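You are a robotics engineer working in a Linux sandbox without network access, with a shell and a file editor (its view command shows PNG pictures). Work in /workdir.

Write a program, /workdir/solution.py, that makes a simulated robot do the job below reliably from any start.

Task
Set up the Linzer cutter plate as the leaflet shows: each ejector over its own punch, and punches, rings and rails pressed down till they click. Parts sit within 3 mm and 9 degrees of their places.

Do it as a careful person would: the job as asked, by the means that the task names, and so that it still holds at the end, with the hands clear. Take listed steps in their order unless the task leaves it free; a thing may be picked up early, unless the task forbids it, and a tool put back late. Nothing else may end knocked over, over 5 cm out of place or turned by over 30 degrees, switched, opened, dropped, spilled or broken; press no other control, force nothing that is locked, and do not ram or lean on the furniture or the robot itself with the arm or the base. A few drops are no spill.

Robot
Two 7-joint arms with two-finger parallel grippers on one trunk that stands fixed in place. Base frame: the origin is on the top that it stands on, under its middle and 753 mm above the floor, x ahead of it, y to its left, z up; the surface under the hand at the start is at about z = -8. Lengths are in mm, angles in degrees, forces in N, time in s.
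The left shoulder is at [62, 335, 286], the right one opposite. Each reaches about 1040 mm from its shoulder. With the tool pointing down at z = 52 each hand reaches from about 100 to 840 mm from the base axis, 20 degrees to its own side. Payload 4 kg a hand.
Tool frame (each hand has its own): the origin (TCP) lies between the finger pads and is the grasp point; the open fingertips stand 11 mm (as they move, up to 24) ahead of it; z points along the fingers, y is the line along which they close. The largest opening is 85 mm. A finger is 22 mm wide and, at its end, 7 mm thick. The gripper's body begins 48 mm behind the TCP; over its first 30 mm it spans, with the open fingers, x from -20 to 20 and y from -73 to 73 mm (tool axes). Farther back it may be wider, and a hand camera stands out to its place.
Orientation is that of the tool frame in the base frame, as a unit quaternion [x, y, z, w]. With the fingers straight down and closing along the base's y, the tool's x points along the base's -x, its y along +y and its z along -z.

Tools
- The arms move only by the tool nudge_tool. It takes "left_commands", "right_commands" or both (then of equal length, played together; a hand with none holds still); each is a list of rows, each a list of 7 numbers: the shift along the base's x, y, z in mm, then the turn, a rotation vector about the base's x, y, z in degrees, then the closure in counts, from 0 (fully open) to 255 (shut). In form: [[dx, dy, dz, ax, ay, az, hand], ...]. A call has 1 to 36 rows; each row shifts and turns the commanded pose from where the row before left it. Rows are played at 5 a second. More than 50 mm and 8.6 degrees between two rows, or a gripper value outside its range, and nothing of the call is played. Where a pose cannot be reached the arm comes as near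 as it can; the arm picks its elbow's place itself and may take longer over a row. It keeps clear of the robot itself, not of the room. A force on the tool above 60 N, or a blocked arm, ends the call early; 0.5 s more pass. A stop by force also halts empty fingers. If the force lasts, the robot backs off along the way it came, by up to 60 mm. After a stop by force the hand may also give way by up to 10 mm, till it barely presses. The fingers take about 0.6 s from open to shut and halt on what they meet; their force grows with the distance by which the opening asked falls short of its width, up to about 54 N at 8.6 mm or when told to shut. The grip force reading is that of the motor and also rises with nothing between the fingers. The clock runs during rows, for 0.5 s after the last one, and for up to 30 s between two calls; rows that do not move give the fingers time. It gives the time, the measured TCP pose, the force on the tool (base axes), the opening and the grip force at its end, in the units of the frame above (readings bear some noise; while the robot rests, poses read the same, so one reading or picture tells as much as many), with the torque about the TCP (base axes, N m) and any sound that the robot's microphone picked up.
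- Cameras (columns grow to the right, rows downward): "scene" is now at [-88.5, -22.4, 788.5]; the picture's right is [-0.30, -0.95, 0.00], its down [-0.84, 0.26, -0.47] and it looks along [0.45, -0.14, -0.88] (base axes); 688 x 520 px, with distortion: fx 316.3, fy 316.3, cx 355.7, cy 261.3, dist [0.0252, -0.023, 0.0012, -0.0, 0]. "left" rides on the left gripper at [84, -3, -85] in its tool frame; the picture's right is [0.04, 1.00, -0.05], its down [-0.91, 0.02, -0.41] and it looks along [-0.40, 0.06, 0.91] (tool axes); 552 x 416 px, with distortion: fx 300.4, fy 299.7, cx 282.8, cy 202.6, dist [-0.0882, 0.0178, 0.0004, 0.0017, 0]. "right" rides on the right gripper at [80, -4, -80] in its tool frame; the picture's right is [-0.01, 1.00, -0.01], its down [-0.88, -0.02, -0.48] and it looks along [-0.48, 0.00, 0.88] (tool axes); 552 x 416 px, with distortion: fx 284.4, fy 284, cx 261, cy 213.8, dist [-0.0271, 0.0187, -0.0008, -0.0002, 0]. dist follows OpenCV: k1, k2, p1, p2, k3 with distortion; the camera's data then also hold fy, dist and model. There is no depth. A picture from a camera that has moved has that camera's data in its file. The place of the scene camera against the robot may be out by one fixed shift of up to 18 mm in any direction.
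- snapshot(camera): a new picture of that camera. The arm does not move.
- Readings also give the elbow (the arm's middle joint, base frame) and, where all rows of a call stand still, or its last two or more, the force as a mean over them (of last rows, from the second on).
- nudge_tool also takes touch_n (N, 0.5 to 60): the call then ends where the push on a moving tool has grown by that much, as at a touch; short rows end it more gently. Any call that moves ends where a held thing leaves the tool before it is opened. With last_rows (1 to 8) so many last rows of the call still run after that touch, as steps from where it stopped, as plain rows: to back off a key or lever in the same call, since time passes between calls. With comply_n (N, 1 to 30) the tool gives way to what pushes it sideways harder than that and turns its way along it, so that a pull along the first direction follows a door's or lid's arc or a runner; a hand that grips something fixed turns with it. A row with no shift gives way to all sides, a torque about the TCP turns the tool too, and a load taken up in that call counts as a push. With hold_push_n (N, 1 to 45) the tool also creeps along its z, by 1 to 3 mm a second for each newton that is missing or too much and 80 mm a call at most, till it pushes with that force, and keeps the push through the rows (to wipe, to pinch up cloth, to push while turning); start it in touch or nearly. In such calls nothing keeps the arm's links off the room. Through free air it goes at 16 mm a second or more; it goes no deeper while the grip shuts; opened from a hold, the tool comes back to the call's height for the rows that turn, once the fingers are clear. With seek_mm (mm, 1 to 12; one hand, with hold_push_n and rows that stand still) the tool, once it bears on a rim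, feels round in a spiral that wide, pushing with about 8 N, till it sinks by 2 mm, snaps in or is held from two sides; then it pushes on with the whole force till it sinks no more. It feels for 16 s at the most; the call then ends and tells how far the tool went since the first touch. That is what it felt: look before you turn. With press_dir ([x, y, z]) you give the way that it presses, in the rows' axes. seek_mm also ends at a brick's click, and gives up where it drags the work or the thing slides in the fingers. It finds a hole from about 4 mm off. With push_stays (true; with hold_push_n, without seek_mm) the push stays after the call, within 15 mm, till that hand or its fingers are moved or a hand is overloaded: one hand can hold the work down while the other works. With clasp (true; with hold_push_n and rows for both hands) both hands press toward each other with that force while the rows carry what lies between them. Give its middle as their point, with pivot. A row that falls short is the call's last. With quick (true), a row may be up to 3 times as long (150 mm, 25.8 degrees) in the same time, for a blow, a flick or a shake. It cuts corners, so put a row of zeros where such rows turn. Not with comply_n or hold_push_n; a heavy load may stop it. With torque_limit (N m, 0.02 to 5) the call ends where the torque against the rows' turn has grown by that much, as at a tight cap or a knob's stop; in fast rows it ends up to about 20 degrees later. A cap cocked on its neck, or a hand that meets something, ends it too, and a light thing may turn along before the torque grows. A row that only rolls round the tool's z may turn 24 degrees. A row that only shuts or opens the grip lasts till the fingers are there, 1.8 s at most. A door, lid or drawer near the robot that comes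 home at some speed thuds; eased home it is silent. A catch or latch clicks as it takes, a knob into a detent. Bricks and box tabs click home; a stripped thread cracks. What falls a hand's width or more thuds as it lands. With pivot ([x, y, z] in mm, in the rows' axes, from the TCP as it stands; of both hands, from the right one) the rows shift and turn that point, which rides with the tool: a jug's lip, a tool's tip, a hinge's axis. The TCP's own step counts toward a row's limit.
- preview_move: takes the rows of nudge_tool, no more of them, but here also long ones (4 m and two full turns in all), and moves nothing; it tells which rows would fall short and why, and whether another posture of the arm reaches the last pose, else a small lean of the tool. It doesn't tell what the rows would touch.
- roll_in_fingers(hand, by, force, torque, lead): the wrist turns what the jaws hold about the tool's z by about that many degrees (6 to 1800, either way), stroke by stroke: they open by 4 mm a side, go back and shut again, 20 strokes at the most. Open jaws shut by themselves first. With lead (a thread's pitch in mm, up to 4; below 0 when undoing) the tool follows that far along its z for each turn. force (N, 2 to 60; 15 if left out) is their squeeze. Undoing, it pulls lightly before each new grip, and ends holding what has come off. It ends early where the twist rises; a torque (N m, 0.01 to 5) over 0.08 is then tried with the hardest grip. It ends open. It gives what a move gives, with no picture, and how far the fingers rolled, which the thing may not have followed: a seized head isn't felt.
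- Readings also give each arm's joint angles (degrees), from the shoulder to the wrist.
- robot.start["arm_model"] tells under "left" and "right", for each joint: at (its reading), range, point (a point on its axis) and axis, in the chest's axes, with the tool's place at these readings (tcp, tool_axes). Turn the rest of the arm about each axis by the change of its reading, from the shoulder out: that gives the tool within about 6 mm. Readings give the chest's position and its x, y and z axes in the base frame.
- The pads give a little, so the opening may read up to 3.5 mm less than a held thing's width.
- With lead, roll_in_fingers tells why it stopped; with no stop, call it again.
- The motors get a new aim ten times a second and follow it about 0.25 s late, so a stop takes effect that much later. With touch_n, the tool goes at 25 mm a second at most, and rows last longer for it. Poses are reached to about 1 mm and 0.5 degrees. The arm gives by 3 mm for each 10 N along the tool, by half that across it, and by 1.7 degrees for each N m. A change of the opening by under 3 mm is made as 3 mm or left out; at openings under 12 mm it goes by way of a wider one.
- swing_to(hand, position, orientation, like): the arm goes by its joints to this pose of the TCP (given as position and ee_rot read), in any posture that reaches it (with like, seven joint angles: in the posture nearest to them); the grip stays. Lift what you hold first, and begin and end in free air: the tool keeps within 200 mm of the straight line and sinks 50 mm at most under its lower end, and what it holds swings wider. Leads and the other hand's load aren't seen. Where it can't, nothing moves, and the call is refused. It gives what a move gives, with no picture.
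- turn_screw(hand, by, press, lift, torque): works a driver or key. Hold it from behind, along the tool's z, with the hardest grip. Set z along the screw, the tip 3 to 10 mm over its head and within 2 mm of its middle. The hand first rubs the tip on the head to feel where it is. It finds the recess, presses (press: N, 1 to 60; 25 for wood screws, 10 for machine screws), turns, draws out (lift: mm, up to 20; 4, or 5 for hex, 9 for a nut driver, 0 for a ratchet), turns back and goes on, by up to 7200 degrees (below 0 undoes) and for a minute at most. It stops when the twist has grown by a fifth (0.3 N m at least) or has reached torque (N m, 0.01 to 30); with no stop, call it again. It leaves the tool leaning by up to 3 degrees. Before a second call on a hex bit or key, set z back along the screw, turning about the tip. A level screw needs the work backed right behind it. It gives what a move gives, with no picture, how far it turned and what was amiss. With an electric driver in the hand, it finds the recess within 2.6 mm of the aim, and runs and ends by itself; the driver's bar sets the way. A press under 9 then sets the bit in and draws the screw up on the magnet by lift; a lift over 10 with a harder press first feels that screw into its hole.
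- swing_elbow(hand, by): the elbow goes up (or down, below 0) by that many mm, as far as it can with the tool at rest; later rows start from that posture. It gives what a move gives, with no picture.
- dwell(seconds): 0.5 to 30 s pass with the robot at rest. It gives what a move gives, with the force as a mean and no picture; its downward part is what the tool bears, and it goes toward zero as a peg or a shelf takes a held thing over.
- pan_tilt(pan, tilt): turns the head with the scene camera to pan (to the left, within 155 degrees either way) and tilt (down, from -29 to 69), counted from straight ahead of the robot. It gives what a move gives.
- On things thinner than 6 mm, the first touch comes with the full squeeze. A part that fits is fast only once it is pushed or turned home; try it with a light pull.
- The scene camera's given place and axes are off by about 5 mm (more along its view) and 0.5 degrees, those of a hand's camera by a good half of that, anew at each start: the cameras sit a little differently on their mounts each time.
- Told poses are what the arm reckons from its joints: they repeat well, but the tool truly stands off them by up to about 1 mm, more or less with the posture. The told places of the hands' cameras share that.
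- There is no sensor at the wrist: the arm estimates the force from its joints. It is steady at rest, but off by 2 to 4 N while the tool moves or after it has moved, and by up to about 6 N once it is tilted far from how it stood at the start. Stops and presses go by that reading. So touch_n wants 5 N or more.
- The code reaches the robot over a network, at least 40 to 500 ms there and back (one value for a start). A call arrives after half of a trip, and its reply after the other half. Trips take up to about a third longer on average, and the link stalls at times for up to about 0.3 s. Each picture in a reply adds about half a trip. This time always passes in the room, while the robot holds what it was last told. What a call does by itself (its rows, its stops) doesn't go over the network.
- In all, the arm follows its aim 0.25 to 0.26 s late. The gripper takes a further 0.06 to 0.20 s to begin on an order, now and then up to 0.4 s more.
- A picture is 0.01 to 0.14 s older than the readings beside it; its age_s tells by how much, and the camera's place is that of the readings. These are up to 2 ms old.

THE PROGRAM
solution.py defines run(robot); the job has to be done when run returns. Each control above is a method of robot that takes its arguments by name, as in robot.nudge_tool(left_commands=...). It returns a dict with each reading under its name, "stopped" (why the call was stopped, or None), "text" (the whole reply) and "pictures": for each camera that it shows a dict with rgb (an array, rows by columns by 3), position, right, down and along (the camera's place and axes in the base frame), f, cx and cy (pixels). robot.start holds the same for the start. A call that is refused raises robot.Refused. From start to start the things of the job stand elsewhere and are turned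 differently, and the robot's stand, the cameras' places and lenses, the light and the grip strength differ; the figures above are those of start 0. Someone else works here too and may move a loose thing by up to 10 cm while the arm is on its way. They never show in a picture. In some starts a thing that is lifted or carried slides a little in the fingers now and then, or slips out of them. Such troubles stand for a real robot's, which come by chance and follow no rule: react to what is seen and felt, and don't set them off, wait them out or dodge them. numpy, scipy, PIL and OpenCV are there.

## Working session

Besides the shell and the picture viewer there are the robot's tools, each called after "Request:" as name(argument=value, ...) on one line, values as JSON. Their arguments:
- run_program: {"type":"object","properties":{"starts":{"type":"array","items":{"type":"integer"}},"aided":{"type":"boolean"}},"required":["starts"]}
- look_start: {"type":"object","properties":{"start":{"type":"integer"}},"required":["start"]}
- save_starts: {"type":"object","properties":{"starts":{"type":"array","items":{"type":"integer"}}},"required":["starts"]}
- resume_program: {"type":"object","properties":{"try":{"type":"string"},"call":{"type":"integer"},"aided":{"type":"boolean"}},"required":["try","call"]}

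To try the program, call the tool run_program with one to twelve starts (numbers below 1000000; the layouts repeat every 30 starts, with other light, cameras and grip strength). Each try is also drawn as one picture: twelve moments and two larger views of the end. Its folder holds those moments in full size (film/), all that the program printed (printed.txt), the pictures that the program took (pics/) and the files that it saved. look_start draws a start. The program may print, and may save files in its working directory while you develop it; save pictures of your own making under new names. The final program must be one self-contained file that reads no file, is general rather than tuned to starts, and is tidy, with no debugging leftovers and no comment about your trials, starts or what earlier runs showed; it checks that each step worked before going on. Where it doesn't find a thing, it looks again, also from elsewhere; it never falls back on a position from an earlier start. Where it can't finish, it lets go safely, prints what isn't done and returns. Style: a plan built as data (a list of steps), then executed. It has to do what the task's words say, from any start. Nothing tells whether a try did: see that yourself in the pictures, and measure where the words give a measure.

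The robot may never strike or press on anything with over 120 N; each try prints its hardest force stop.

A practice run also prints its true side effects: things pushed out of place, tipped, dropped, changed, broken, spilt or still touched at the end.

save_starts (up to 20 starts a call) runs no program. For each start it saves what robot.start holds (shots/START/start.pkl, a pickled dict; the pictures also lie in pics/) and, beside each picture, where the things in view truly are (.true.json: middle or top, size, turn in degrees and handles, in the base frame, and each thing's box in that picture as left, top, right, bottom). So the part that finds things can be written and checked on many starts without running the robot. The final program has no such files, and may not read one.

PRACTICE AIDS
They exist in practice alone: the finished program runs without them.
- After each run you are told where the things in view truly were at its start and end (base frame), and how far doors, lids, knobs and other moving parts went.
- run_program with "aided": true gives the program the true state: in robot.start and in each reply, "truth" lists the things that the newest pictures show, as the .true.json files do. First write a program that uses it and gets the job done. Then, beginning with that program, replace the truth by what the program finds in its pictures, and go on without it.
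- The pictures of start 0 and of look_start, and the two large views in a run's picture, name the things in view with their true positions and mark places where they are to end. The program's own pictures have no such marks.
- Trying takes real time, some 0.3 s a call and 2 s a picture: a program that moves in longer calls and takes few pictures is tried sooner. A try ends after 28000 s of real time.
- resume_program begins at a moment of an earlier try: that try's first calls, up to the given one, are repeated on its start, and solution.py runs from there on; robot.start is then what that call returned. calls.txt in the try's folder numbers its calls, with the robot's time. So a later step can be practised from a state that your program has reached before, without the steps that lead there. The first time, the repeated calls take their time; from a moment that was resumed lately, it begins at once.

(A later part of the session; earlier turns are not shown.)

```bash
cd /workdir && cat build.py ed.py && sed -n 1,520p solution.py
```

```text
import glob,sys,re
s=''.join(open(f).read() for f in sorted(glob.glob('/workdir/src/*.py')))
args=sys.argv[1:]
if 'final' in args:
    s=''.join(l for l in s.splitlines(True) if not l.rstrip().endswith('# DEV'))
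for a in args:
    if a.endswith('.py'): s+=open(a).read()
compile(s,'solution.py','exec')
open('/workdir/solution.py','w').write(s.rstrip()+'\n'); print(len(s.splitlines()),'lines')
def sub(f,a,b):
    f='/workdir/src/'+f; s=open(f).read(); assert s.count(a)==1,(f,s.count(a),a); open(f,'w').write(s.replace(a,b))
def between(f,a,b,new):
    f='/workdir/src/'+f; s=open(f).read(); i=s.index(a); j=s.index(b,i) if b else len(s); open(f,'w').write(s[:i]+new+s[j:])
"""Sets up the Linzer cutter plate: punches, ejectors, fluted rings and roller rails.

Every part is a prism. Its pose is found by matching its edges to the hand cameras' pictures,
first where it lies, then between the fingers, and at last on the plate.
Lengths are in mm. A pose is a 4 x 4 matrix; a part's origin is the middle of its underside.
"""
import re
from collections import namedtuple
from copy import copy
from functools import cached_property, lru_cache
from itertools import permutations

import cv2
import numpy as np
from scipy import ndimage
from scipy.spatial import ConvexHull, cKDTree
from scipy.spatial.transform import Rotation

# --------------------------------------------------------------------------- geometry

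X, Y, Z = np.eye(3)
DOWN = np.diag([-1.0, 1.0, -1.0])


def norm(v):
    return np.linalg.norm(v, axis=-1)


def unit(v):
    v = np.asarray(v, float)
    return v / np.maximum(norm(v), 1e-9)[..., None]


def turn(vector):
    """Rotation matrices from rotation vectors in degrees."""
    vector = np.asarray(vector, float)
    flat = Rotation.from_rotvec(np.radians(vector).reshape(-1, 3)).as_matrix()
    return flat.reshape(vector.shape[:-1] + (3, 3))


def turn_vector(matrix):
    return Rotation.from_matrix(matrix).as_rotvec(degrees=True)


def angle_between(a, b):
    return np.degrees(np.arccos(np.clip(np.sum(unit(a) * unit(b), axis=-1), -1, 1)))


def turn_onto(a, b):
    """The least rotation that takes direction a to direction b."""
    axis = np.cross(a, b)
    if norm(axis) < 1e-9:
        axis = np.cross(a, [0.6, 0.8, 0.1])
    return turn(unit(axis) * angle_between(a, b))


def pose(position=(0, 0, 0), rotation=np.eye(3)):
    matrix = np.eye(4)
    matrix[:3, :3], matrix[:3, 3] = rotation, position
    return matrix


def inverse(p):
    return pose(-p[:3, :3].T @ p[:3, 3], p[:3, :3].T)


def apply(p, points):
    return np.asarray(points) @ p[:3, :3].T + p[:3, 3]


def shifted(p, shift):
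    return pose(p[:3, 3] + shift, p[:3, :3])


def turned(p, rotation, about):
    return pose(about + rotation @ (p[:3, 3] - about), rotation @ p[:3, :3])


def heading(v):
    return np.degrees(np.arctan2(v[1], v[0]))


def polar(radius, degrees):
    a = np.radians(degrees)
    return np.stack([radius * np.cos(a), radius * np.sin(a)], axis=-1)


def grid(*axes):
    return np.stack(np.meshgrid(*axes, indexing="ij"), axis=-1).reshape(-1, len(axes)).astype(float)


# --------------------------------------------------------------------------- shapes

CONVEX, CONCAVE, SMOOTH = range(3)


def circle(radius, corners=32):
    return polar(radius, np.arange(corners) * 360 / corners)


def rectangle(length, width):
    return np.array([[1, 1], [-1, 1], [-1, -1], [1, -1]]) * [length / 2, width / 2]


def side_normals(outline):
    along = unit(np.roll(outline, -1, 0) - outline)
    return np.c_[along[:, 1], -along[:, 0]]


def widened(outline, by):
    """The outline moved outward; sharp points are cut off."""
    after = side_normals(outline)
    corners = []
    for point, a, b in zip(outline, np.roll(after, 1, 0), after):
        if by > 0 and a @ b < -0.1 and a[0] * b[1] > a[1] * b[0]:
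            mid = unit(a + b)
            corners += [point + by * (n + mid) / (1 + n @ mid) for n in (a, b)]
        else:
            corners.append(point + by * (a + b) / (1 + a @ b))
    return np.array(corners)


class Shape:
    """A body made of upright walls. A wall is (outline, low, high, is_hole, stands_on_floor)."""

    BOUNDS = np.vstack([np.c_[circle(1, 24), np.zeros(24)], Z, -Z])

    def __init__(self, walls, spacing=2.0):
        edges, sides, solids = [], [], []
        for index, (outline, low, high, hole, floored) in enumerate(walls):
            normals = np.c_[side_normals(outline) * (-1 if hole else 1), np.zeros(len(outline))]
            for i, (a, b) in enumerate(zip(outline, np.roll(outline, -1, 0))):
                n, before, along = normals[i], normals[i - 1], unit(np.r_[b - a, 0])
                sides.append(np.r_[a, b - a, low, high])
                count = int(np.ceil(norm(b - a) / spacing))
                step = norm(b - a) / count
                for xy in a + np.outer(np.arange(count) + 0.5, b - a) / count:
                    edges.append([*xy, high, *along, *n, *Z, step, CONVEX, index])
                    edges.append([*xy, low, *along, *n, *(Z if floored else -Z), step,
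                                  CONCAVE if floored else CONVEX, index])
                kind = SMOOTH if n @ before > 0.62 else CONCAVE if before @ along > 0 else CONVEX
                count = int(np.ceil((high - low) / spacing))
                step = (high - low) / count
                for z in low + step * (np.arange(count) + 0.5):
                    edges.append([*a, z, *Z, *n, *before, step, kind, index])
            if not hole:
                solids.append(np.array([[*p, z] for p in outline for z in (low, high)]))
        edges = np.array(edges)
        self.points, self.along, self.face_a, self.face_b = np.split(edges[:, :12], 4, axis=1)
        self.length, self.kind, self.wall = edges[:, 12:].T
        self.sides = np.array(sides, np.float32)
        self.extents = np.array([(corners @ self.BOUNDS.T).max(0) for corners in solids])
        self.outline, _, self.height = walls[0][:3]
        self.corners = solids[0]
        self.middle = Z * self.height / 2
        self.radius = norm(self.corners - self.middle).max()
        self.crosswise = abs(self.along @ (X if self.radius > 2 * self.height else Z)) < 0.9

    def visible(self, eye):
        """Indices of the edge points that show from the eye, given in the body's own frame."""
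        rays = eye - self.points
        a, b = (rays * self.face_a).sum(1) > 0, (rays * self.face_b).sum(1) > 0
        facing = np.where(self.kind == CONVEX, a | b, np.where(self.kind == CONCAVE, a & b, a ^ b))
        index = np.flatnonzero(facing & (self.length > 0))
        px, py, pz = self.points[index].astype(np.float32).T[..., None]
        rx, ry, rz = unit(rays[index]).astype(np.float32).T[..., None]
        ax, ay, ex, ey, low, high = self.sides.T
        cross = rx * ey - ry * ex + np.float32(1e-9)
        reach = ((ax - px) * ey - (ay - py) * ex) / cross
        share = ((ax - px) * ry - (ay - py) * rx) / cross
        z = pz + reach * rz
        hidden = (reach > 0.2) & (share >= 0) & (share <= 1) & (z > low) & (z < high)
        return index[~hidden.any(1)]

    def distance(self, points):
        """How far the points (in the body's frame) lie outside it; holes count as filled."""
        reach = points @ self.BOUNDS.T
        distance = (reach - self.extents.max(0)).max(1)
        near = distance < 15
        distance[near] = (reach[near][:, None] - self.extents).max(2).min(1)
        return distance


# --------------------------------------------------------------------------- the kit and the gripper

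# Proportions of the kit for a plate 240 mm long; its true scale is measured.
DECK, BOSS, PITCH, PIN_X, PIN_Y, TALL, RECESS = 14.0, 5.0, 74.3, 85.4, 58.3, 29.0, 6.2
HALF_HEART = np.array([[11.25, 0.7], [12.5, 4.5], [11.4, 8.5], [8.35, 11.05], [4.1, 10.95]])
FIGURES = {  # core outline, the punch's margin around it, turns that map it onto itself
    "star": (polar(np.tile([12.45, 6.4], 5), 90 + 36 * np.arange(10)), 1.0, 5),
    "heart": (np.vstack([[0, -12.05], HALF_HEART, [0, 7.25], HALF_HEART[::-1] * [-1, 1]]), 0.0, 1),
    "diamond": (np.array([[9.7, 0], [0, 13.55], [-9.7, 0], [0, -13.55]]), 0.65, 2),
}
KIT = [(kind, name) for kind in ("punch", "ejector") for name in FIGURES] + [("ring", "")] * 3 + [("rail", "")] * 2


def figure(name, play=0.0):
    core, margin, _ = FIGURES[name]
    return widened(core, margin + play)


def flutes(radius, corners):
    a = np.arange(corners) * 360 / corners
    return polar(radius + 0.52 * np.cos(np.radians(12 * a)) - 0.09 * np.cos(np.radians(24 * a)), a)


def scaled(walls, scale, spacing):
    return Shape([(o * scale, low * scale, high * scale, *rest) for o, low, high, *rest in walls], spacing)


def plate_shape(scale, pockets=(), spacing=3.0):
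    walls = [(rectangle(239.1, 139.2), 0, DECK, False, False)]
    for x in (-PITCH, 0, PITCH):
        walls.append((circle(21.9) + [x, 0], DECK, DECK + BOSS - 0.3, False, True))
    for x, name in zip((-PITCH, 0, PITCH), pockets):
        walls.append((figure(name, 1.1 if name == "diamond" else 0.75) + [x, 0], DECK, DECK + BOSS - 0.3, True, True))
    for centre in rectangle(2 * PIN_X, 2 * PIN_Y):
        walls.append((circle(3, 10) + centre, DECK, DECK + 11.5, False, True))
    return scaled(walls, scale, spacing)


def part_shape(kind, name, scale, spacing):
    if kind == "punch":
        return scaled([(figure(name), 0, TALL, False, False)], scale, spacing)
    if kind == "ejector":
        return scaled([(circle(21.35), 0.4, 14.8, False, False),
                       (figure(name, 1.3 if name == "diamond" else 0.95), 0.4, 14.8, True, False)], scale, spacing)
    if kind == "rail":
        holes = [(circle(4.0, 8) + [x, 0], 0.3, TALL - 0.3, True, False) for x in (-PIN_X, PIN_X)]
        return scaled([(rectangle(220.6, 18), 0.3, TALL - 0.3, False, False)] + holes, scale, 2 * spacing)
    corners = 72 if spacing < 3 else 36
    ring = scaled([(flutes(23.55, corners), 0, TALL, False, False),
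                   (flutes(23.5, corners), 0, TALL, True, False)], scale, 1.3 * spacing)
    below_bevel = (ring.wall == 0) & (ring.points[:, 2] < ring.height - 1)
    ring.points[below_bevel, :2] *= 1.045
    ring.outline, ring.corners = ring.outline * 1.045, ring.corners * [1.045, 1.045, 1]
    ring.extents[:, :-2] *= 1.045
    return ring


def hollow_punch(name, scale):
    """A punch with the hollow in its cutting end, for when it is known which end that is."""
    punch = scaled([(figure(name), 0, TALL, False, False), (figure(name, -0.6), TALL - RECESS, TALL, True, True)], scale, 2.0)
    punch.length[(punch.wall == 1) & (punch.points[:, 2] > punch.height - 0.1)] = 0
    return punch


def crown(shape):
    """The shape with only its upper edges, which show even where its foot is hidden or mirrors the plate."""
    top = copy(shape)
    top.length = shape.length * (shape.points[:, 2] > shape.height - 1.2 * RECESS)
    return top


def slab(length, width, height, spacing=8.0):
    return Shape([(rectangle(length, width), 0, height, False, False)], spacing)


def fingertip(gap):
    """How far the fingertips stand ahead of the TCP at this opening."""
    return np.sqrt(57.5 ** 2 - (gap / 2 - 5.6) ** 2) - 33.0


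def closure_for(gap):
    return float(np.interp(gap, [0, 11.2, 21.6, 31.7, 41.6, 52.1, 85], [252, 220, 190, 160, 130, 100, 0]))


def finger_boxes(gap):
    """The fingers and their links as boxes (low corner, high corner) in the tool frame."""
    tip, half = fingertip(gap), gap / 2
    boxes = np.array([[[-11, half, tip - 15], [11, half + 7.5, tip]],
                      [[-11, half, tip - 38], [11, half + 15, tip - 15]],
                      [[-14, half, tip - 44], [14, half + 24, tip - 38]],
                      [[-20, half, tip - 62], [20, half + 32, tip - 44]],
                      [[-20, 0, -95], [20, 58 + 0.4 * half, tip - 59]]])
    return np.concatenate([boxes, np.sort(boxes * [1, -1, 1], axis=1)])


def box_skin(box, spacing):
    points = grid(*[np.linspace(a, b, int((b - a) / spacing) + 2) for a, b in np.transpose(box)])
    return points[(np.isclose(points, box[0]) | np.isclose(points, box[1])).any(1)]


BODY_BOXES = [[[-38, -38, -145], [38, 38, -70]],    # palm
              [[38, -28, -122], [112, 28, -72]],    # hand camera
              [[-46, -50, -205], [80, 50, -145]]]   # wrist


def pad_model(gap):
    """The two finger pads as a shape, and its pose in the tool frame."""
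    arc = polar(5.3, np.linspace(0, 90, 5)) + [5.7, -5.3]
    outline = np.vstack([[11, -35], arc, arc[::-1] * [-1, 1], [-11, -35]])
    pads = Shape([(outline, gap / 2, gap / 2 + 6.4, False, False),
                  (outline, -gap / 2 - 6.4, -gap / 2, False, False)], 1.0)
    x, y, z = pads.points.T
    rubber = (x > 10.99) & (abs(z) < gap / 2 + 0.01)
    z[rubber] += 1.15 * np.sign(z[rubber])
    pads.length[y < -33] = 0
    return pads, pose(Z * fingertip(gap), turn(90 * X))


@lru_cache(maxsize=None)
def gripper_skin(gap):
    """Points on the gripper's surface in the tool frame, for an opening in whole mm."""
    spacings = [5, 8, 14, 18, 30] * 2 + [35] * 3
    points = np.vstack([box_skin(box, s) for box, s in zip([*finger_boxes(gap), *np.array(BODY_BOXES)], spacings)])
    pads, tips = pad_model(gap)
    rounded, limit = apply(tips, pads.points[pads.along[:, 2] == 0]), fingertip(gap) - 3
    return np.vstack([points[points[:, 2] < limit], rounded[rounded[:, 2] > limit]])


class Thing:
    """A body on the table; its pose is None while its place is unknown."""

    def __init__(self, name, shape, at=None):
        self.name, self.shape, self.pose = name, shape, at

    @property
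    def middle(self):
        return apply(self.pose, self.shape.middle)


class Part(Thing):
    """A part of the kit.

    `entry` is how far above its seat it first meets its guide. If it stops higher than `proud`, it has caught on a rim.
    """

    def __init__(self, kind, figure_name, scale):
        super().__init__(f"{figure_name} {kind}".strip(), part_shape(kind, figure_name, scale, 2.0))
        self.kind, self.figure, self.seated = kind, figure_name, False
        self.moves = self.mishaps = 0
        self.sketch = part_shape(kind, figure_name, scale, 4.5)
        self.detail = hollow_punch(figure_name, scale) if kind == "punch" else self.shape
        self.entry = scale * {"punch": BOSS, "ejector": TALL - BOSS, "ring": BOSS + 15, "rail": 14}[kind]
        self.proud = 6.0 if kind == "rail" else 3.4
        self.fold = FIGURES[figure_name][2] if figure_name else {"ring": 12, "rail": 2}[kind]
        self.flip = turned(np.eye(4), turn(180 * Y), self.shape.corners.mean(0) * Z)
        self.symmetries = [pose(rotation=turn(Z * 360 * k / self.fold)) for k in range(self.fold)]

    @property
    def tilt(self):
        return angle_between(self.pose[:3, 2], Z)

    def flats(self):
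        """The directions across it in which flat pads hold it steady."""
        hull = self.shape.outline[ConvexHull(self.shape.outline).vertices]
        lengths = norm(np.roll(hull, -1, 0) - hull)
        angles = heading(side_normals(hull)[lengths > 0.4 * lengths.max()].T)
        return [np.r_[way, 0] for way in polar(1, np.unique((angles % 180).round(1) % 180))]

    def squeeze(self, across):
        """Its width in this direction, and the middle between the places where the pads would touch."""
        reach = self.shape.corners @ across
        ends = [self.shape.corners[abs(reach - end) < 0.2] for end in (reach.min(), reach.max())]
        along = np.cross(across, Z)
        spans = np.sort([[(end @ along).min(), (end @ along).max()] for end in ends], axis=None)
        middle = self.shape.middle + along * spans[1:3].mean()
        return np.ptp(reach), middle + across * ((reach.min() + reach.max()) / 2 - middle @ across)

    def attitudes(self):
        """The ways it may lie on a level top."""
        if self.kind == "rail":
            return [turn(Z * a) @ turn(X * roll) for a, roll in grid(range(0, 180, 2), [0, 90])]
        spins = turn(np.outer(np.arange(0, 360 / self.fold, 15), Z))
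        lying = [turn(Z * a) @ turn(X * 90) @ spin for a in range(0, 180, 15) for spin in spins]
        return [*spins, *(lying if self.kind == "punch" or self.kind == "ring" and self.mishaps else [])]


# --------------------------------------------------------------------------- pictures

def lookup(image, pixels):
    pixels = np.asarray(pixels, np.float32)
    table = pixels.reshape(len(pixels), -1, 2)
    values = [cv2.remap(image, table[i:i + 30000], None, cv2.INTER_LINEAR) for i in range(0, len(table), 30000)]
    return np.concatenate(values).reshape(pixels.shape[:-1] + image.shape[2:])


class View:
    """One picture with its camera. `mount` is the shared correction of that camera's told pose."""

    def __init__(self, picture, mount, tool=None, gap=85.0):
        self.rgb = np.asarray(picture["rgb"])
        axes = np.array([picture["right"], picture["down"], picture["along"]]).T
        self.told = pose(picture["position"], Rotation.from_matrix(axes).as_matrix())
        self.mount, self.tool, self.gap = mount, tool, gap
        self.focal = np.array([picture["f"], picture.get("fy", picture["f"])])
        self.centre = np.array([picture["cx"], picture["cy"]])
        self.distortion = picture.get("dist", np.zeros(5))
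        self.size = np.array(self.rgb.shape[1::-1])
        logs = np.log(self.rgb.astype(np.float32) + 25)
        self.colour = logs @ np.float32([[0.3, 0.6, 0.1], [0.9, -0.9, 0], [0.4, 0.4, -0.8]]).T
        sharp = cv2.GaussianBlur(self.colour, (0, 0), 0.6) - cv2.GaussianBlur(self.colour, (0, 0), 4)
        self.slope = [cv2.Scharr(sharp, -1, 1, 0) / 32, cv2.Scharr(sharp, -1, 0, 1) / 32]
        self.grain = max(0.003, float(np.median(norm(np.dstack(self.slope)))))
        self.free = self.unmasked().free
        if tool is not None:
            for box in finger_boxes(gap):
                self.blank(apply(tool, grid(*box.T)), 3)

    @property
    def pose(self):
        return self.told @ self.mount

    @property
    def eye(self):
        return self.pose[:3, 3]

    def project(self, points):
        camera = self.pose
        local = (points - camera[:3, 3]) @ camera[:3, :3]
        depth = np.maximum(local[..., 2], 1.0)
        x, y = local[..., 0] / depth, local[..., 1] / depth
        k1, k2, p1, p2, k3 = self.distortion
        r = np.minimum(x * x + y * y, 2.2)
        gain = 1 + r * (k1 + r * (k2 + r * k3)) + 2 * np.clip(p1 * y + p2 * x, -0.02, 0.02)
        return np.stack([x * gain + p2 * r, y * gain + p1 * r], axis=-1) * self.focal + self.centre

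    def blank(self, points, margin):
        """Rules out the part of the picture that these points' hull covers."""
        ahead = points[(points - self.eye) @ self.pose[:3, 2] > 10]
        if len(ahead):
            hull = cv2.convexHull(self.project(ahead).round().astype(np.int32))
            cv2.fillConvexPoly(self.free, hull, 0)
            cv2.polylines(self.free, [hull], True, 0, 2 * margin + 1)

    def unmasked(self):
        view = copy(self)
        view.free = np.pad(np.ones(self.size[::-1] - 6, np.uint8), 3)
        return view

    def without(self, things, flats=()):
        """This picture with the things ruled out, and of the flat ones just their edges."""
        view = copy(self)
        view.free = self.free.copy()
        for thing in things:
            if thing not in flats:
                view.blank(apply(thing.pose, thing.shape.points), 2)
        for flat in flats:
            _, pixels, normals, lengths = self.edges(flat.shape, flat.pose)
            half = normals[:, ::-1] * [0.5, -0.5] * lengths[:, None]
            cv2.polylines(view.free, list(np.stack([pixels - half, pixels + half], 1).round().astype(np.int32)), False, 0, 6)
        return view

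    def busyness(self, points):
        """How much the picture round each point shows edges of all directions, unlike wood grain."""
        gx, gy = self.slope
        weight = self.free / ((gx * gx + gy * gy).sum(2) + (6 * self.grain) ** 2)
        a, b, c = (cv2.GaussianBlur((p * q).sum(2) * weight, (0, 0), 2700 / self.eye[2])
                   for p, q in ((gx, gx), (gx, gy), (gy, gy)))
        return lookup((a + c) / 2 - np.hypot((a - c) / 2, b), self.project(points))

    def shows(self, pixels):
        column, row = np.moveaxis(np.clip(pixels.round(), 0, self.size - 1).astype(int), -1, 0)
        return self.free[row, column] > 0

    def covers(self, point, radius):
        """Whether anything within the radius of the point may show, and from near enough to tell."""
        distance = norm(point - self.eye)
        outside = abs(self.project(np.array(point)) - self.size / 2) - self.size / 2
        return distance < 400 + radius / 2 and outside.max() < radius * self.focal[0] / distance

    def edges(self, shape, at):
        """The shape's edge points that show in this picture: indices, pixels, normals, lengths in pixels."""
        index = shape.visible(apply(inverse(at), self.eye))
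        pixels = self.project(apply(at, shape.points[index]))
        shown = self.shows(pixels)
        index, pixels = index[shown], pixels[shown]
        along = (self.project(apply(at, shape.points[index] + 0.1 * shape.along[index])) - pixels) * 10
        normals = unit(along[:, ::-1] * [1, -1])
        return index, pixels, normals, norm(along) * shape.length[index]

    def contrast(self, pixels, normals, offsets):
        """How strongly the picture changes across each edge point, at offsets along its normal."""
        where = pixels[:, None] + normals[:, None] * offsets[:, None]
        gx, gy = (lookup(slope, where) for slope in self.slope)
        nx, ny = normals.astype(np.float32).T[..., None, None]
        across, along = ((gx * nx + gy * ny) ** 2).sum(-1), ((gy * nx - gx * ny) ** 2).sum(-1)
        return np.sqrt(np.maximum(across - 2 * along, 0)) / self.grain


# --------------------------------------------------------------------------- matching shapes to pictures

CHANCE = 0.35  # the belief in an edge below which it counts against a match


def belief(contrast):
    return contrast ** 2 / (contrast ** 2 + 6.0)


def nearest_edges(view, pixels, normals, reach):
    """Offset to the likeliest picture edge along each normal, and the belief in it."""
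    offsets = np.arange(-np.ceil(reach) - 0.5, np.ceil(reach) + 1, 0.5)
    profile = view.contrast(pixels, normals, offsets)
    left, mid, right = profile[:, :-2], profile[:, 1:-1], profile[:, 2:]
    merit = np.sqrt(mid) * belief(mid) * (mid >= left) * (mid > right) * np.exp(-(offsets[1:-1] / reach) ** 2)
    best = np.arange(len(pixels)), merit.argmax(1)
    bend = np.minimum(left[best] + right[best] - 2 * mid[best], -1e-6)
    offset = offsets[1:-1][best[1]] + np.clip(0.25 * (left[best] - right[best]) / bend, -0.25, 0.25)
    return offset, belief(mid[best]) * (merit[best] > 0)


def adjust(sightings, spreads, reaches):
    """Fits parameters so that the shapes' edges lie on the pictures' edges.

    sightings(parameters) lists (shape, view, pose); such a pose may stretch its shape.
    `spreads` are the parameters' expected errors, `reaches` the search widths in pixels, one a round.
    """
    spreads = np.asarray(spreads, float)
    values = np.zeros(len(spreads))
    for reach in reaches:
        rows, misses, weights = [], [], []
        variants = [sightings(values + step) for step in 0.01 * np.eye(len(values))]
        for k, (shape, view, at) in enumerate(sightings(values)):
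            index, pixels, normals, lengths = view.edges(shape, at)
            if len(index):
                miss, trust = nearest_edges(view, pixels, normals, reach)
                moved = np.array([apply(variant[k][2], shape.points[index]) for variant in variants])
                rows.append(((view.project(moved) - pixels) * normals).sum(-1).T * 100)
                misses.append(miss)
```

```bash
cd /workdir && sed -n 520,1010p solution.py
```

```text
                misses.append(miss)
                weights.append(trust * np.minimum(lengths, 6) / 6)
        if not rows:
            break
        rows, misses, weights = np.vstack(rows), np.concatenate(misses), np.concatenate(weights)
        step = np.zeros(len(values))
        for _ in range(3):
            w = weights / (1 + ((misses - rows @ step) / (0.35 * reach)) ** 2)
            step = np.linalg.solve((rows.T * w) @ rows + np.diag(spreads ** -2),
                                   rows.T @ (w * misses) - values / spreads ** 2)
        values = values + step
    return values


def varied(shape, at, values):
    """The pose shifted by the first three values and turned about the shape's middle by the next three."""
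    return shifted(turned(at, turn(values[3:6]), apply(at, shape.middle)), values[:3])


def fit(shape, views, start, spreads=(5, 5, 3, 8, 8, 15), reaches=(4, 3, 2, 1.5, 1.5)):
    values = adjust(lambda v: with_views(shape, views, varied(shape, start, v)), spreads, reaches)
    return varied(shape, start, values)


def refit(part, views, spreads, reaches):
    """A resting part's pose, refined. If it stands nearly upright, it stands quite upright."""
    at, spreads = part.pose, np.array(spreads, float)
    if abs(part.tilt - 90) > 83:
        at = turned(at, turn_onto(at[:3, 2], Z * at[2, 2]), part.middle + Z * part.shape.height / 2)
        spreads[3:5] = 0.01
    return fit(part.shape, views, at, spreads, reaches)


def reconciled(views, match):
    """The pictures, their cameras shifted sideways by the little that makes them agree on the match."""
    def sightings(values):
        return [(match.shape, view, shifted(varied(match.shape, match.pose, values), view.told[:3, 0] * slip))
                for view, slip in zip(views, values[6:])]

    views = [copy(view) for view in views]
    for view, slip in zip(views, adjust(sightings, [5, 5, 3, 8, 8, 15] + [0.7] * len(views), (6, 4, 3, 2, 1.5))[6:]):
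        view.told = view.told @ pose(-slip * X)
    return views


def with_views(shape, views, at):
    return [(shape, view, at) for view in views]


def support(view, pixels, normals):
    """How well the picture bears out each edge point, from 0 to 1."""
    offset, trust = nearest_edges(view, pixels, normals, 1.5)
    return trust * np.exp(-(offset / 1.5) ** 2)


class Match(Thing):
    """How well the pictures bear out a pose.

    `share` is the part of its edges that they show, `end_share` that of the edges at its ends,
    and `evidence` the sum of what speaks for and against it.
    """

    def __init__(self, shape, views, at):
        super().__init__("match", shape, at)
        self.views, totals = views, np.zeros((2, 2))
        for view in views:
            index, pixels, normals, lengths = view.edges(shape, at)
            if len(index):
                lengths = lengths / overlap(pixels, normals, lengths)
                scores = np.array([lengths, lengths * support(view, pixels, normals)])
                totals += [scores.sum(1), scores @ shape.crosswise[index]]
        self.length, self.evidence = totals[0, 0], totals[0] @ [-CHANCE, 1]
        self.share, self.end_share = totals[:, 1] / (totals[:, 0] + 1)

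    @cached_property
    def merit(self):
        """How surely the shape is there, on one scale for all shapes and places.

        It grows with how near and how often the place is seen, and falls where there are edges all round anyway.
        """
        exposure, chances = 0.1, [[0.0]]
        for view in self.views:
            index, pixels, normals, _ = view.edges(self.shape, self.pose)
            if len(index):
                size, around = view.focal[0] / norm(view.eye - self.middle), view.without([self])
                exposure += size * len(index) / len(self.shape.visible(apply(inverse(self.pose), view.eye)))
                chances += [support(view, off, normals)[around.shows(off)] for off in pixels + circle(25 * size, 8)[:, None]]
        return 2 * (self.share - np.concatenate(chances).mean()) + self.end_share + 0.8 * np.log(exposure)


def overlap(pixels, normals, lengths):
    """How many model edges fall together at each of these edge points."""
    a, b = cKDTree(pixels).query_pairs(lengths.max() + 1, output_type="ndarray").T
    apart = pixels[a] - pixels[b]
    across, along = (apart * normals[a]).sum(1), (apart * normals[a, ::-1] * [1, -1]).sum(1)
    common = np.clip((lengths[a] + lengths[b]) / 2 - abs(along), 0, np.minimum(lengths[a], lengths[b]))
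    common *= np.exp(-(across / 1.8) ** 2) * (normals[a] * normals[b]).sum(1) ** 8
    return 1 + (np.bincount(a, common, len(pixels)) + np.bincount(b, common, len(pixels))) / (lengths + 1e-6)


def edge_maps(view, middle, half, step, directions=12):
    """Evidence for edges of each direction, on a level grid about the middle."""
    cells = np.arange(-half, half + 1) * step
    points = middle + grid(cells, cells, [0])
    pixels = view.project(points)
    shown = view.shows(pixels)
    maps = np.zeros((directions, len(points)), np.float32)
    if shown.any():
        rates = np.array([view.project(points[shown] + axis) - pixels[shown] for axis in (X, Y)])
        slack = 0.6 * step * np.median(norm(rates))
        offsets = np.linspace(-slack, slack, int(1.5 * slack) + 2)
        for k, way in enumerate(polar(1, np.arange(directions) * 180 / directions)):
            normals = unit(np.tensordot(way, rates, 1)[:, ::-1] * [1, -1])
            maps[k, shown] = belief(view.contrast(pixels[shown], normals, offsets).max(1)) - CHANCE
    return maps.reshape(directions, len(cells), len(cells))


def scan(guesses, views, reach, step):
    """Slides each guess (shape, pose) over the table. Gives (evidence, shape, pose) at its best place, best first."""
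    middles = np.array([apply(at, shape.middle) for shape, at in guesses])
    middle, count = middles.mean(0), int(reach / step)
    rim = int((1.5 * max(shape.radius for shape, _ in guesses) + norm(middles - middle).max()) / step)
    scores = np.zeros((len(guesses), 2 * count + 1, 2 * count + 1), np.float32)
    for view in views:
        maps, eye = edge_maps(view, middle, count + rim, step), view.eye
        if not maps.any():
            continue
        windows = np.lib.stride_tricks.sliding_window_view(maps, scores.shape[1:], axis=(1, 2))
        for score, (shape, at) in zip(scores, guesses):
            index = shape.visible((eye - at[:3, 3]) @ at[:3, :3])
            rays = apply(at, [shape.points[index], shape.points[index] + shape.along[index]]) - eye
            near, far = (eye - middle + rays * (middle[2] - eye[2]) / rays[..., 2:])[..., :2]
            bins = np.round(heading((far - near).T) * len(maps) / 180).astype(int) % len(maps)
            i, j = np.clip(np.round(near / step).astype(int) + rim, 0, 2 * rim).T
            score += np.tensordot(np.float32(norm(far - near) * shape.length[index]), windows[bins, i, j], 1)
    shifts = (np.array(np.unravel_index(scores.reshape(len(scores), -1).argmax(1), scores.shape[1:])).T - count) * step
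    found = [(score.max(), shape, shifted(at, [*shift, 0])) for score, (shape, at), shift in zip(scores, guesses, shifts)]
    return sorted(found, key=lambda entry: -entry[0])


# --------------------------------------------------------------------------- arms

JOINT_GIVE = np.array([0.065] * 4 + [0.2] * 3)  # degrees by which each joint yields to 1 N m
TOOL_GIVE = 0.27  # mm by which the tool yields on top of that to 1 N along it


class Trouble(Exception):
    """A step went wrong in a way that a fresh look and a new attempt may mend."""


class Lost(Trouble):
    """The part at hand is not where it was thought to be."""


class Blocked(Trouble):
    """The hand has no clear way from where it is."""


class Slack(Trouble):
    """The part stands in the seat, but the seat does not take hold of it."""


class Linkage:
    """An arm's kinematics, from the model that the robot tells."""

    def __init__(self, model, chest):
        self.points, self.axes = np.array(model["point"]) + chest, unit(model["axis"])
        self.tcp, self.tool = np.array(model["tcp"]) + chest, np.array(model["tool_axes"]).T
        self.low, self.high = np.array(model["range"]).T
        self.tcp, self.tool, self.points, self.axes = (v[0] for v in self.forward(-np.array([model["at"]])))
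        self.shoulder = np.r_[self.points[0, :2], self.points[1, 2]]
        self.upper, self.fore, self.hand = np.diff([*self.points[1::2, 2], self.tcp[2]])

    def forward(self, postures):
        """TCP positions, tool axes, joint points and joint axes for rows of joint angles."""
        rotation, shift, points, axes = np.tile(np.eye(3), (len(postures), 1, 1)), 0.0, [], []
        for point, axis, angles in zip(self.points, self.axes, np.transpose(postures)):
            points.append(rotation @ point + shift)
            axes.append(rotation @ axis)
            rotation = rotation @ turn(angles[:, None] * axis)
            shift = points[-1] - rotation @ point
        return rotation @ self.tcp + shift, rotation @ self.tool, np.stack(points, 1), np.stack(axes, 1)

    def tools(self, postures):
        return [pose(*pair) for pair in zip(*self.forward(postures)[:2])]

    def follow(self, postures, goal, rounds=7):
        """Bends each posture by the least that reaches the goal; keeps those within the joints' ranges."""
        for _ in range(rounds):
            tcp, tool, points, axes = self.forward(postures)
            error = np.c_[(goal[:3, 3] - tcp) / 300, np.radians(turn_vector(goal[:3, :3] @ tool.transpose(0, 2, 1)))]
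            rates = np.concatenate([np.cross(axes, tcp[:, None] - points) / 300, axes], axis=2)
            step = rates @ np.linalg.solve(rates.transpose(0, 2, 1) @ rates + 1e-4 * np.eye(6), error[..., None])
            postures = postures + np.clip(np.degrees(step[..., 0]), -20, 20)
        return postures[(abs(error).max(1) < 0.004) & (self.room(postures).min(1) > 1.5)]

    def trace(self, posture, path):
        """The postures that the arm takes when its tool is led along the path; None if a joint runs out."""
        postures = [posture[None]]
        for tool in path:
            postures.append(self.follow(postures[-1], tool, 4))
            if not len(postures[-1]):
                return None
        return np.vstack(postures)

    def raised(self, posture, tool, rise):
        """The tool pose and posture after as much of the rise as is in reach."""
        for share in (1, 0.6, 0.3):
            top = shifted(tool, Z * rise * share)
            for bent in self.follow(posture[None], top):
                if self.room(bent)[3] > 12:
                    return top, bent
        return tool, posture

    def sweep(self, first, last, bulge):
        """Postures, a row apart, in which the wrist turns evenly while the TCP goes round the shoulder.

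        The bulge takes the TCP farther from the shoulder in the middle of its way.
        """
        ends = self.forward(np.array([first, last]))[0] - self.shoulder

        def postures(count):
            radius, bearing, height = np.linspace(*np.c_[norm(ends[:, :2]), heading(ends.T), ends[:, 2]], count).T
            radius = radius + bulge * np.sin(np.linspace(0, np.pi, count))
            line, rows = np.c_[polar(radius, bearing), height] + self.shoulder, np.linspace(first, last, count)
            for _ in range(8):
                tcp, _, points, axes = self.forward(rows)
                rates = np.cross(axes, tcp[:, None] - points)[:, :4]
                step = rates @ np.linalg.solve(rates.transpose(0, 2, 1) @ rates + 3000 * np.eye(3), (line - tcp)[..., None])
                rows[:, :4] = np.clip(rows[:, :4] + np.degrees(step[..., 0]), self.low[:4] + 3, self.high[:4] - 3)
            return rows

        tcp, tool = self.forward(postures(40))[:2]
        turning = norm(turn_vector(tool[1:] @ tool[:-1].transpose(0, 2, 1))).max() / 8.2
        return postures(int(39 * max(turning, norm(np.diff(tcp, axis=0)).max() / 40)) + 2)

    def pressing(self, posture, tool, force):
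        """The pose to aim at so that the yielding arm stays at the tool pose and pushes straight down."""
        tcp, _, points, axes = (v[0] for v in self.forward(posture[None]))
        levers = np.cross(axes, tcp - points)
        bends = -JOINT_GIVE * force * levers[:, 2] / 1000
        return pose(tool[:3, 3] + np.radians(bends) @ levers - TOOL_GIVE * force * Z, turn(bends @ axes) @ tool[:3, :3])

    def room(self, postures):
        return np.minimum(postures - self.low, self.high - postures)

    def postures(self, goal):
        """Postures that reach the goal, with the elbow swung to several sides."""
        reach = goal[:3, 3] - self.hand * goal[:3, 2] - self.shoulder
        span, way = norm(reach), unit(reach)
        if not 225 < span < self.upper + self.fore - 8:
            return np.empty((0, 7))
        along = (span ** 2 + self.upper ** 2 - self.fore ** 2) / (2 * span)
        up = unit(Z - way * way[2])
        swings = polar(np.sqrt(self.upper ** 2 - along ** 2), np.repeat([-45, -30, -15, 0, 15, 30, 45], 4))
        elbows = way * along + swings @ [up, np.cross(way, up)]
        flips = [np.resize([1, 1, -1, -1], len(elbows)), 1, np.resize([1, -1], len(elbows))]
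        frame, angles = np.tile(np.eye(3), (len(elbows), 1, 1)), []
        for limb, flip in zip([elbows, reach - elbows, goal[None, :3, 2]], flips):
            local = (unit(limb)[:, None] @ frame)[:, 0]
            angles += [heading(local.T * flip), flip * angle_between(local, Z)]
            frame = frame @ turn(angles[-2][:, None] * Z) @ turn(angles[-1][:, None] * Y)
        angles.append(heading((frame.transpose(0, 2, 1) @ goal[:3, :3] @ self.tool.T)[:, :, 0].T))
        return self.follow(np.transpose(angles) * np.sign(self.axes.sum(1)), goal, 4)

    def strain(self, postures):
        """Grows as postures near the joints' ends, straighten the wrist or swing the elbow aside."""
        _, _, points, axes = self.forward(postures)
        cramped = (np.maximum(0, [30, 20, 30, 8, 30, 20, 40] - self.room(postures)) ** 2).sum(1) / 60
        return (cramped + 10 * axes[:, 3, 2] ** 2 + np.maximum(0, 18 - abs(postures[:, 5])) / 3
                + (postures[:, [0, 2, 4]] ** 2).sum(1) / 100 ** 2)

    def spine(self, postures, whole=False):
        """Points along the middle of the upper arm, forearm and wrist; the whole has the shoulder and hand, too."""
        tcp, _, points, _ = self.forward(postures)
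        if whole:
            points = np.concatenate([points, (0.3 * points[:, -1] + 0.7 * tcp)[:, None]], axis=1)
        return np.concatenate([points[:, 2 - whole:], (points[:, 1:-1] + points[:, 2:]) / 2], axis=1)

    def apart(self, postures, points):
        """How near the arm's middle comes to the points in each posture."""
        return norm(self.spine(postures, True)[:, :, None] - points).min((1, 2))


class Arm:
    """One arm with its gripper and camera."""

    def __init__(self, robot, side, readings):
        self.robot, self.side, self.readings = robot, side, readings
        self.outward = 1 if side == "left" else -1
        self.linkage = Linkage(robot.start["arm_model"][side], np.array(robot.start["chest position"]))
        self.mount, self.aim, self.closure = np.eye(4), self.tool, 0.0
        self.held = self.hold = self.first_hold = None
        self.clicks = self.pops = 0
        self.told_camera = inverse(self.tool) @ View(robot.start["pictures"][side], self.mount).told

    def reading(self, name):
        return np.array(self.readings[f"{self.side}_{name}"], float)

    @property
    def tool(self):
        return pose(self.reading("position"), Rotation.from_quat(self.reading("ee_rot")).as_matrix())

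    @property
    def posture(self):
        return self.reading("joint angles")

    @property
    def gap(self):
        return float(self.reading("finger_gap"))

    @property
    def load(self):
        """The held part, where it is now."""
        return Thing(self.held.name, self.held.shape, self.tool @ self.hold)

    def unload(self):
        self.held.pose, self.held = self.load.pose, None

    def heed(self, reply):
        """Takes in a reply's readings and sounds, and makes sure that a held part is still held."""
        self.readings.update(reply)
        sounds = " ".join(re.findall("heard:.*", reply["text"]))
        self.clicks += len(re.findall("snap|click", sounds))
        self.pops += sounds.count("pop")
        if self.held and (self.gap < 8 or "left the tool" in reply["text"]):
            name, self.aim = self.held.name, self.tool
            self.unload()
            raise Lost(f"the {name} slipped out")
        return reply

    def look(self):
        picture = self.heed(self.robot.snapshot(camera=self.side))["pictures"][self.side]
        return View(picture, self.mount, self.tool, self.gap)

    def looking_at(self, target, distance, bearing, slant):
        """The tool pose that puts the camera at this bearing from the target and this far off the vertical."""
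        camera = self.told_camera @ self.mount
        ray = camera[:3, :3] @ unit([0, -0.2, 1])
        lean = np.degrees(np.arctan2(-ray[0], ray[2])) - slant
        rotation = turn(Z * (bearing + 180)) @ turn(Y * lean) @ DOWN
        return pose(target - rotation @ (camera[:3, 3] + distance * ray), rotation)

    def rows(self, path, stride=45.0):
        rows = []
        for a, b in zip([self.aim] + path, path):
            step = np.r_[b[:3, 3] - a[:3, 3], turn_vector(b[:3, :3] @ a[:3, :3].T)]
            count = int(max(1, np.ceil(norm(step[:3]) / stride), np.ceil(norm(step[3:]) / 8.4)))
            rows += [[*map(float, step / count), self.closure]] * count
        return rows

    def play(self, rows, **options):
        return self.heed(self.robot.nudge_tool(**{f"{self.side}_commands": rows}, **options))

    def can_follow(self, path):
        rows = self.rows(path)
        while len(rows) > 36:
            pairs = [np.array(rows[i:i + 2]) for i in range(0, len(rows), 2)]
            rows = [[*map(float, pair[:, :6].sum(0)), self.closure] for pair in pairs]
        reply = self.robot.preview_move(**{f"{self.side}_commands": rows})
        return "fall short" not in reply["text"]

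    def move(self, *path, stride=45.0, **options):
        """Moves along straight lines through the poses. Gives the reason if it was stopped."""
        rows = self.rows(list(path), stride)
        for first in range(0, len(rows), 36):
            reply = self.play(rows[first:first + 36], **options)
            if reply["stopped"]:
                self.aim = self.tool
                if "left the tool" in reply["text"] and len(path) == 1:
                    return self.move(*path, stride=stride, **options)
                return reply["stopped"]
        self.aim = path[-1]
        return None

    def shift(self, by, **options):
        return self.move(shifted(self.aim, by), **options)

    def settle(self, goal, within=0.25):
        """Moves to the goal and takes out what the joints' friction leaves of the way."""
        self.move(goal, stride=10)
        for _ in range(4):
            shift, twist = goal[:3, 3] - self.tool[:3, 3], goal[:3, :3] @ self.tool[:3, :3].T
            if norm(shift[:2]) < within and norm(turn_vector(twist)) < 1.2 * within or norm(shift) > 5:
                break
            self.move(pose(self.aim[:3, 3] + 0.9 * shift, twist @ self.aim[:3, :3]))

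    def seek(self):
        """Feels round under a light push till the held part sinks into its seat."""
        self.play([[0.0] * 6 + [self.closure]] * 5, hold_push_n=9, press_dir=[0, 0, -1], seek_mm=2.5)
        self.aim = shifted(self.tool, -Z * TOOL_GIVE * max(0.0, self.reading("force")[2]))
        self.move(self.tool)

    def press(self, most):
        """Builds up a straight downward push till something clicks or the fingers slip, and takes it off again.

        Tells whether it got through all its steps.
        """
        start, posture, clicks, force = self.tool, self.posture, self.clicks, 0.0
        for wanted in (14, 23, 31, 37, most - 4, most, most):
            force += wanted - self.reading("force")[2]
            drift = (self.tool - start)[:3, 3] * [1, 1, 0]
            stopped = self.move(self.linkage.pressing(posture, shifted(start, -drift), min(force, wanted + 20)), stride=4)
            ended = stopped or self.clicks > clicks or self.miss(start)[0] > 3.0
            if ended:
                break
        self.move(start, stride=8)
        return not ended

    def swing(self, goal, posture):
        try:
            reply = self.robot.swing_to(hand=self.side, position=goal[:3, 3].tolist(), like=posture.tolist(),
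                                        orientation=Rotation.from_matrix(goal[:3, :3]).as_quat().tolist())
        except self.robot.Refused as refusal:
            raise Blocked(f"the {self.side} arm cannot get there") from refusal
        stopped = self.heed(reply)["stopped"]
        self.aim = self.tool if stopped else goal
        return stopped

    def set_gap(self, gap):
        self.closure = 255.0 if gap <= 0 else closure_for(gap)
        self.play([[0.0] * 6 + [self.closure]])

    def miss(self, goal):
        """How far the tool is from the goal: mm, degrees."""
        return norm(goal[:3, 3] - self.tool[:3, 3]), norm(turn_vector(goal[:3, :3] @ self.tool[:3, :3].T))


# --------------------------------------------------------------------------- free space

# How far the free room reaches from the leaflet's middle, to its right and behind it.
LEFT_WALL, BACK_WALL, SHELF_SIDE, SHELF_FRONT = -662.0, 90.0, 750.0, -170.0


class Space:
    """What stands on the table, and moves that keep clear of it."""

    def __init__(self, robot):
        self.robot = robot
        readings = dict(robot.start)
        self.arms = [Arm(robot, side, readings) for side in ("left", "right")]
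        self.floor, self.scale = -5.0, 1.0
        self.plate = self.leaflet = None
        self.boards, self.parts, self.clutter, self.doubted = [], [], [], []
        self.berths, self.parked = {}, {}
        post = slab(110, 110, 330, 50)
        mast = Shape([(circle(75, 12), 0, 850, False, False)], 50)
        self.posts = [Thing("arm's foot", post, pose(arm.linkage.shoulder * [1, 1, 0] - 20 * Z)) for arm in self.arms]
        self.posts.append(Thing("mast", mast, pose(-20 * Z)))

    def things(self, but=()):
        everything = [self.plate, self.leaflet, *self.boards, *self.parts, *self.posts]
        but = [*but, *(arm.held for arm in self.arms)]
        return [thing for thing in everything if thing not in but and thing and thing.pose is not None]

    def other(self, arm):
        return self.arms[arm is self.arms[0]]

    def clearance(self, points, but=(), enough=40.0):
        """The least distance from the points to any thing, the table, the walls behind and left of it, or the shelf."""
        least = min(enough, points[:, 2].min() - self.floor)
        low, high = points.min(0), points.max(0)
        for thing in self.things(but) + self.clutter:
            if norm(np.clip(thing.middle, low, high) - thing.middle) < thing.shape.radius + enough:
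                local = apply(inverse(thing.pose), points)
                least = min(least, thing.shape.distance(local).min())
        if self.leaflet:
            right = self.leaflet.pose[:3, 0]
            beside, behind = [right, np.cross(Z, right)] @ (points - self.leaflet.middle).T
            left_wall = min(LEFT_WALL, (self.arms[0].linkage.shoulder - self.leaflet.middle) @ right - 55)
            to_shelf = np.maximum(SHELF_SIDE - beside, SHELF_FRONT - behind)
            least = min(least, beside.min() - left_wall, BACK_WALL - behind.max(), to_shelf.min())
        return least

    def hand_clearance(self, arm, tool, gap=None, but=()):
        points = gripper_skin(round(arm.gap if gap is None else gap))
        if arm.held and gap is None:
            points = np.vstack([points, apply(arm.hold, arm.held.sketch.points)])
        return self.clearance(apply(tool, points), but)

    def limb_clearance(self, arm, postures, but):
        return self.clearance(arm.linkage.spine(np.atleast_2d(postures)).reshape(-1, 3), but, 70) - 48

    def limbs_clear(self, arm, postures):
        """Whether the arm keeps off the room and the other arm on its way through these postures."""
        other, postures = self.other(arm), np.vstack([arm.posture, postures])
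        apart = arm.linkage.apart(postures, other.linkage.spine(other.posture[None], True)[0])
        return (apart.min() > min(140, apart[0] - 8, apart[-1] - 8) and self.limb_clearance(arm, postures, self.posts)
                > min(8.0, self.limb_clearance(arm, postures[[0, -1]], self.posts) - 4))

    def best_posture(self, arm, goal, near=None, margin=8):
```

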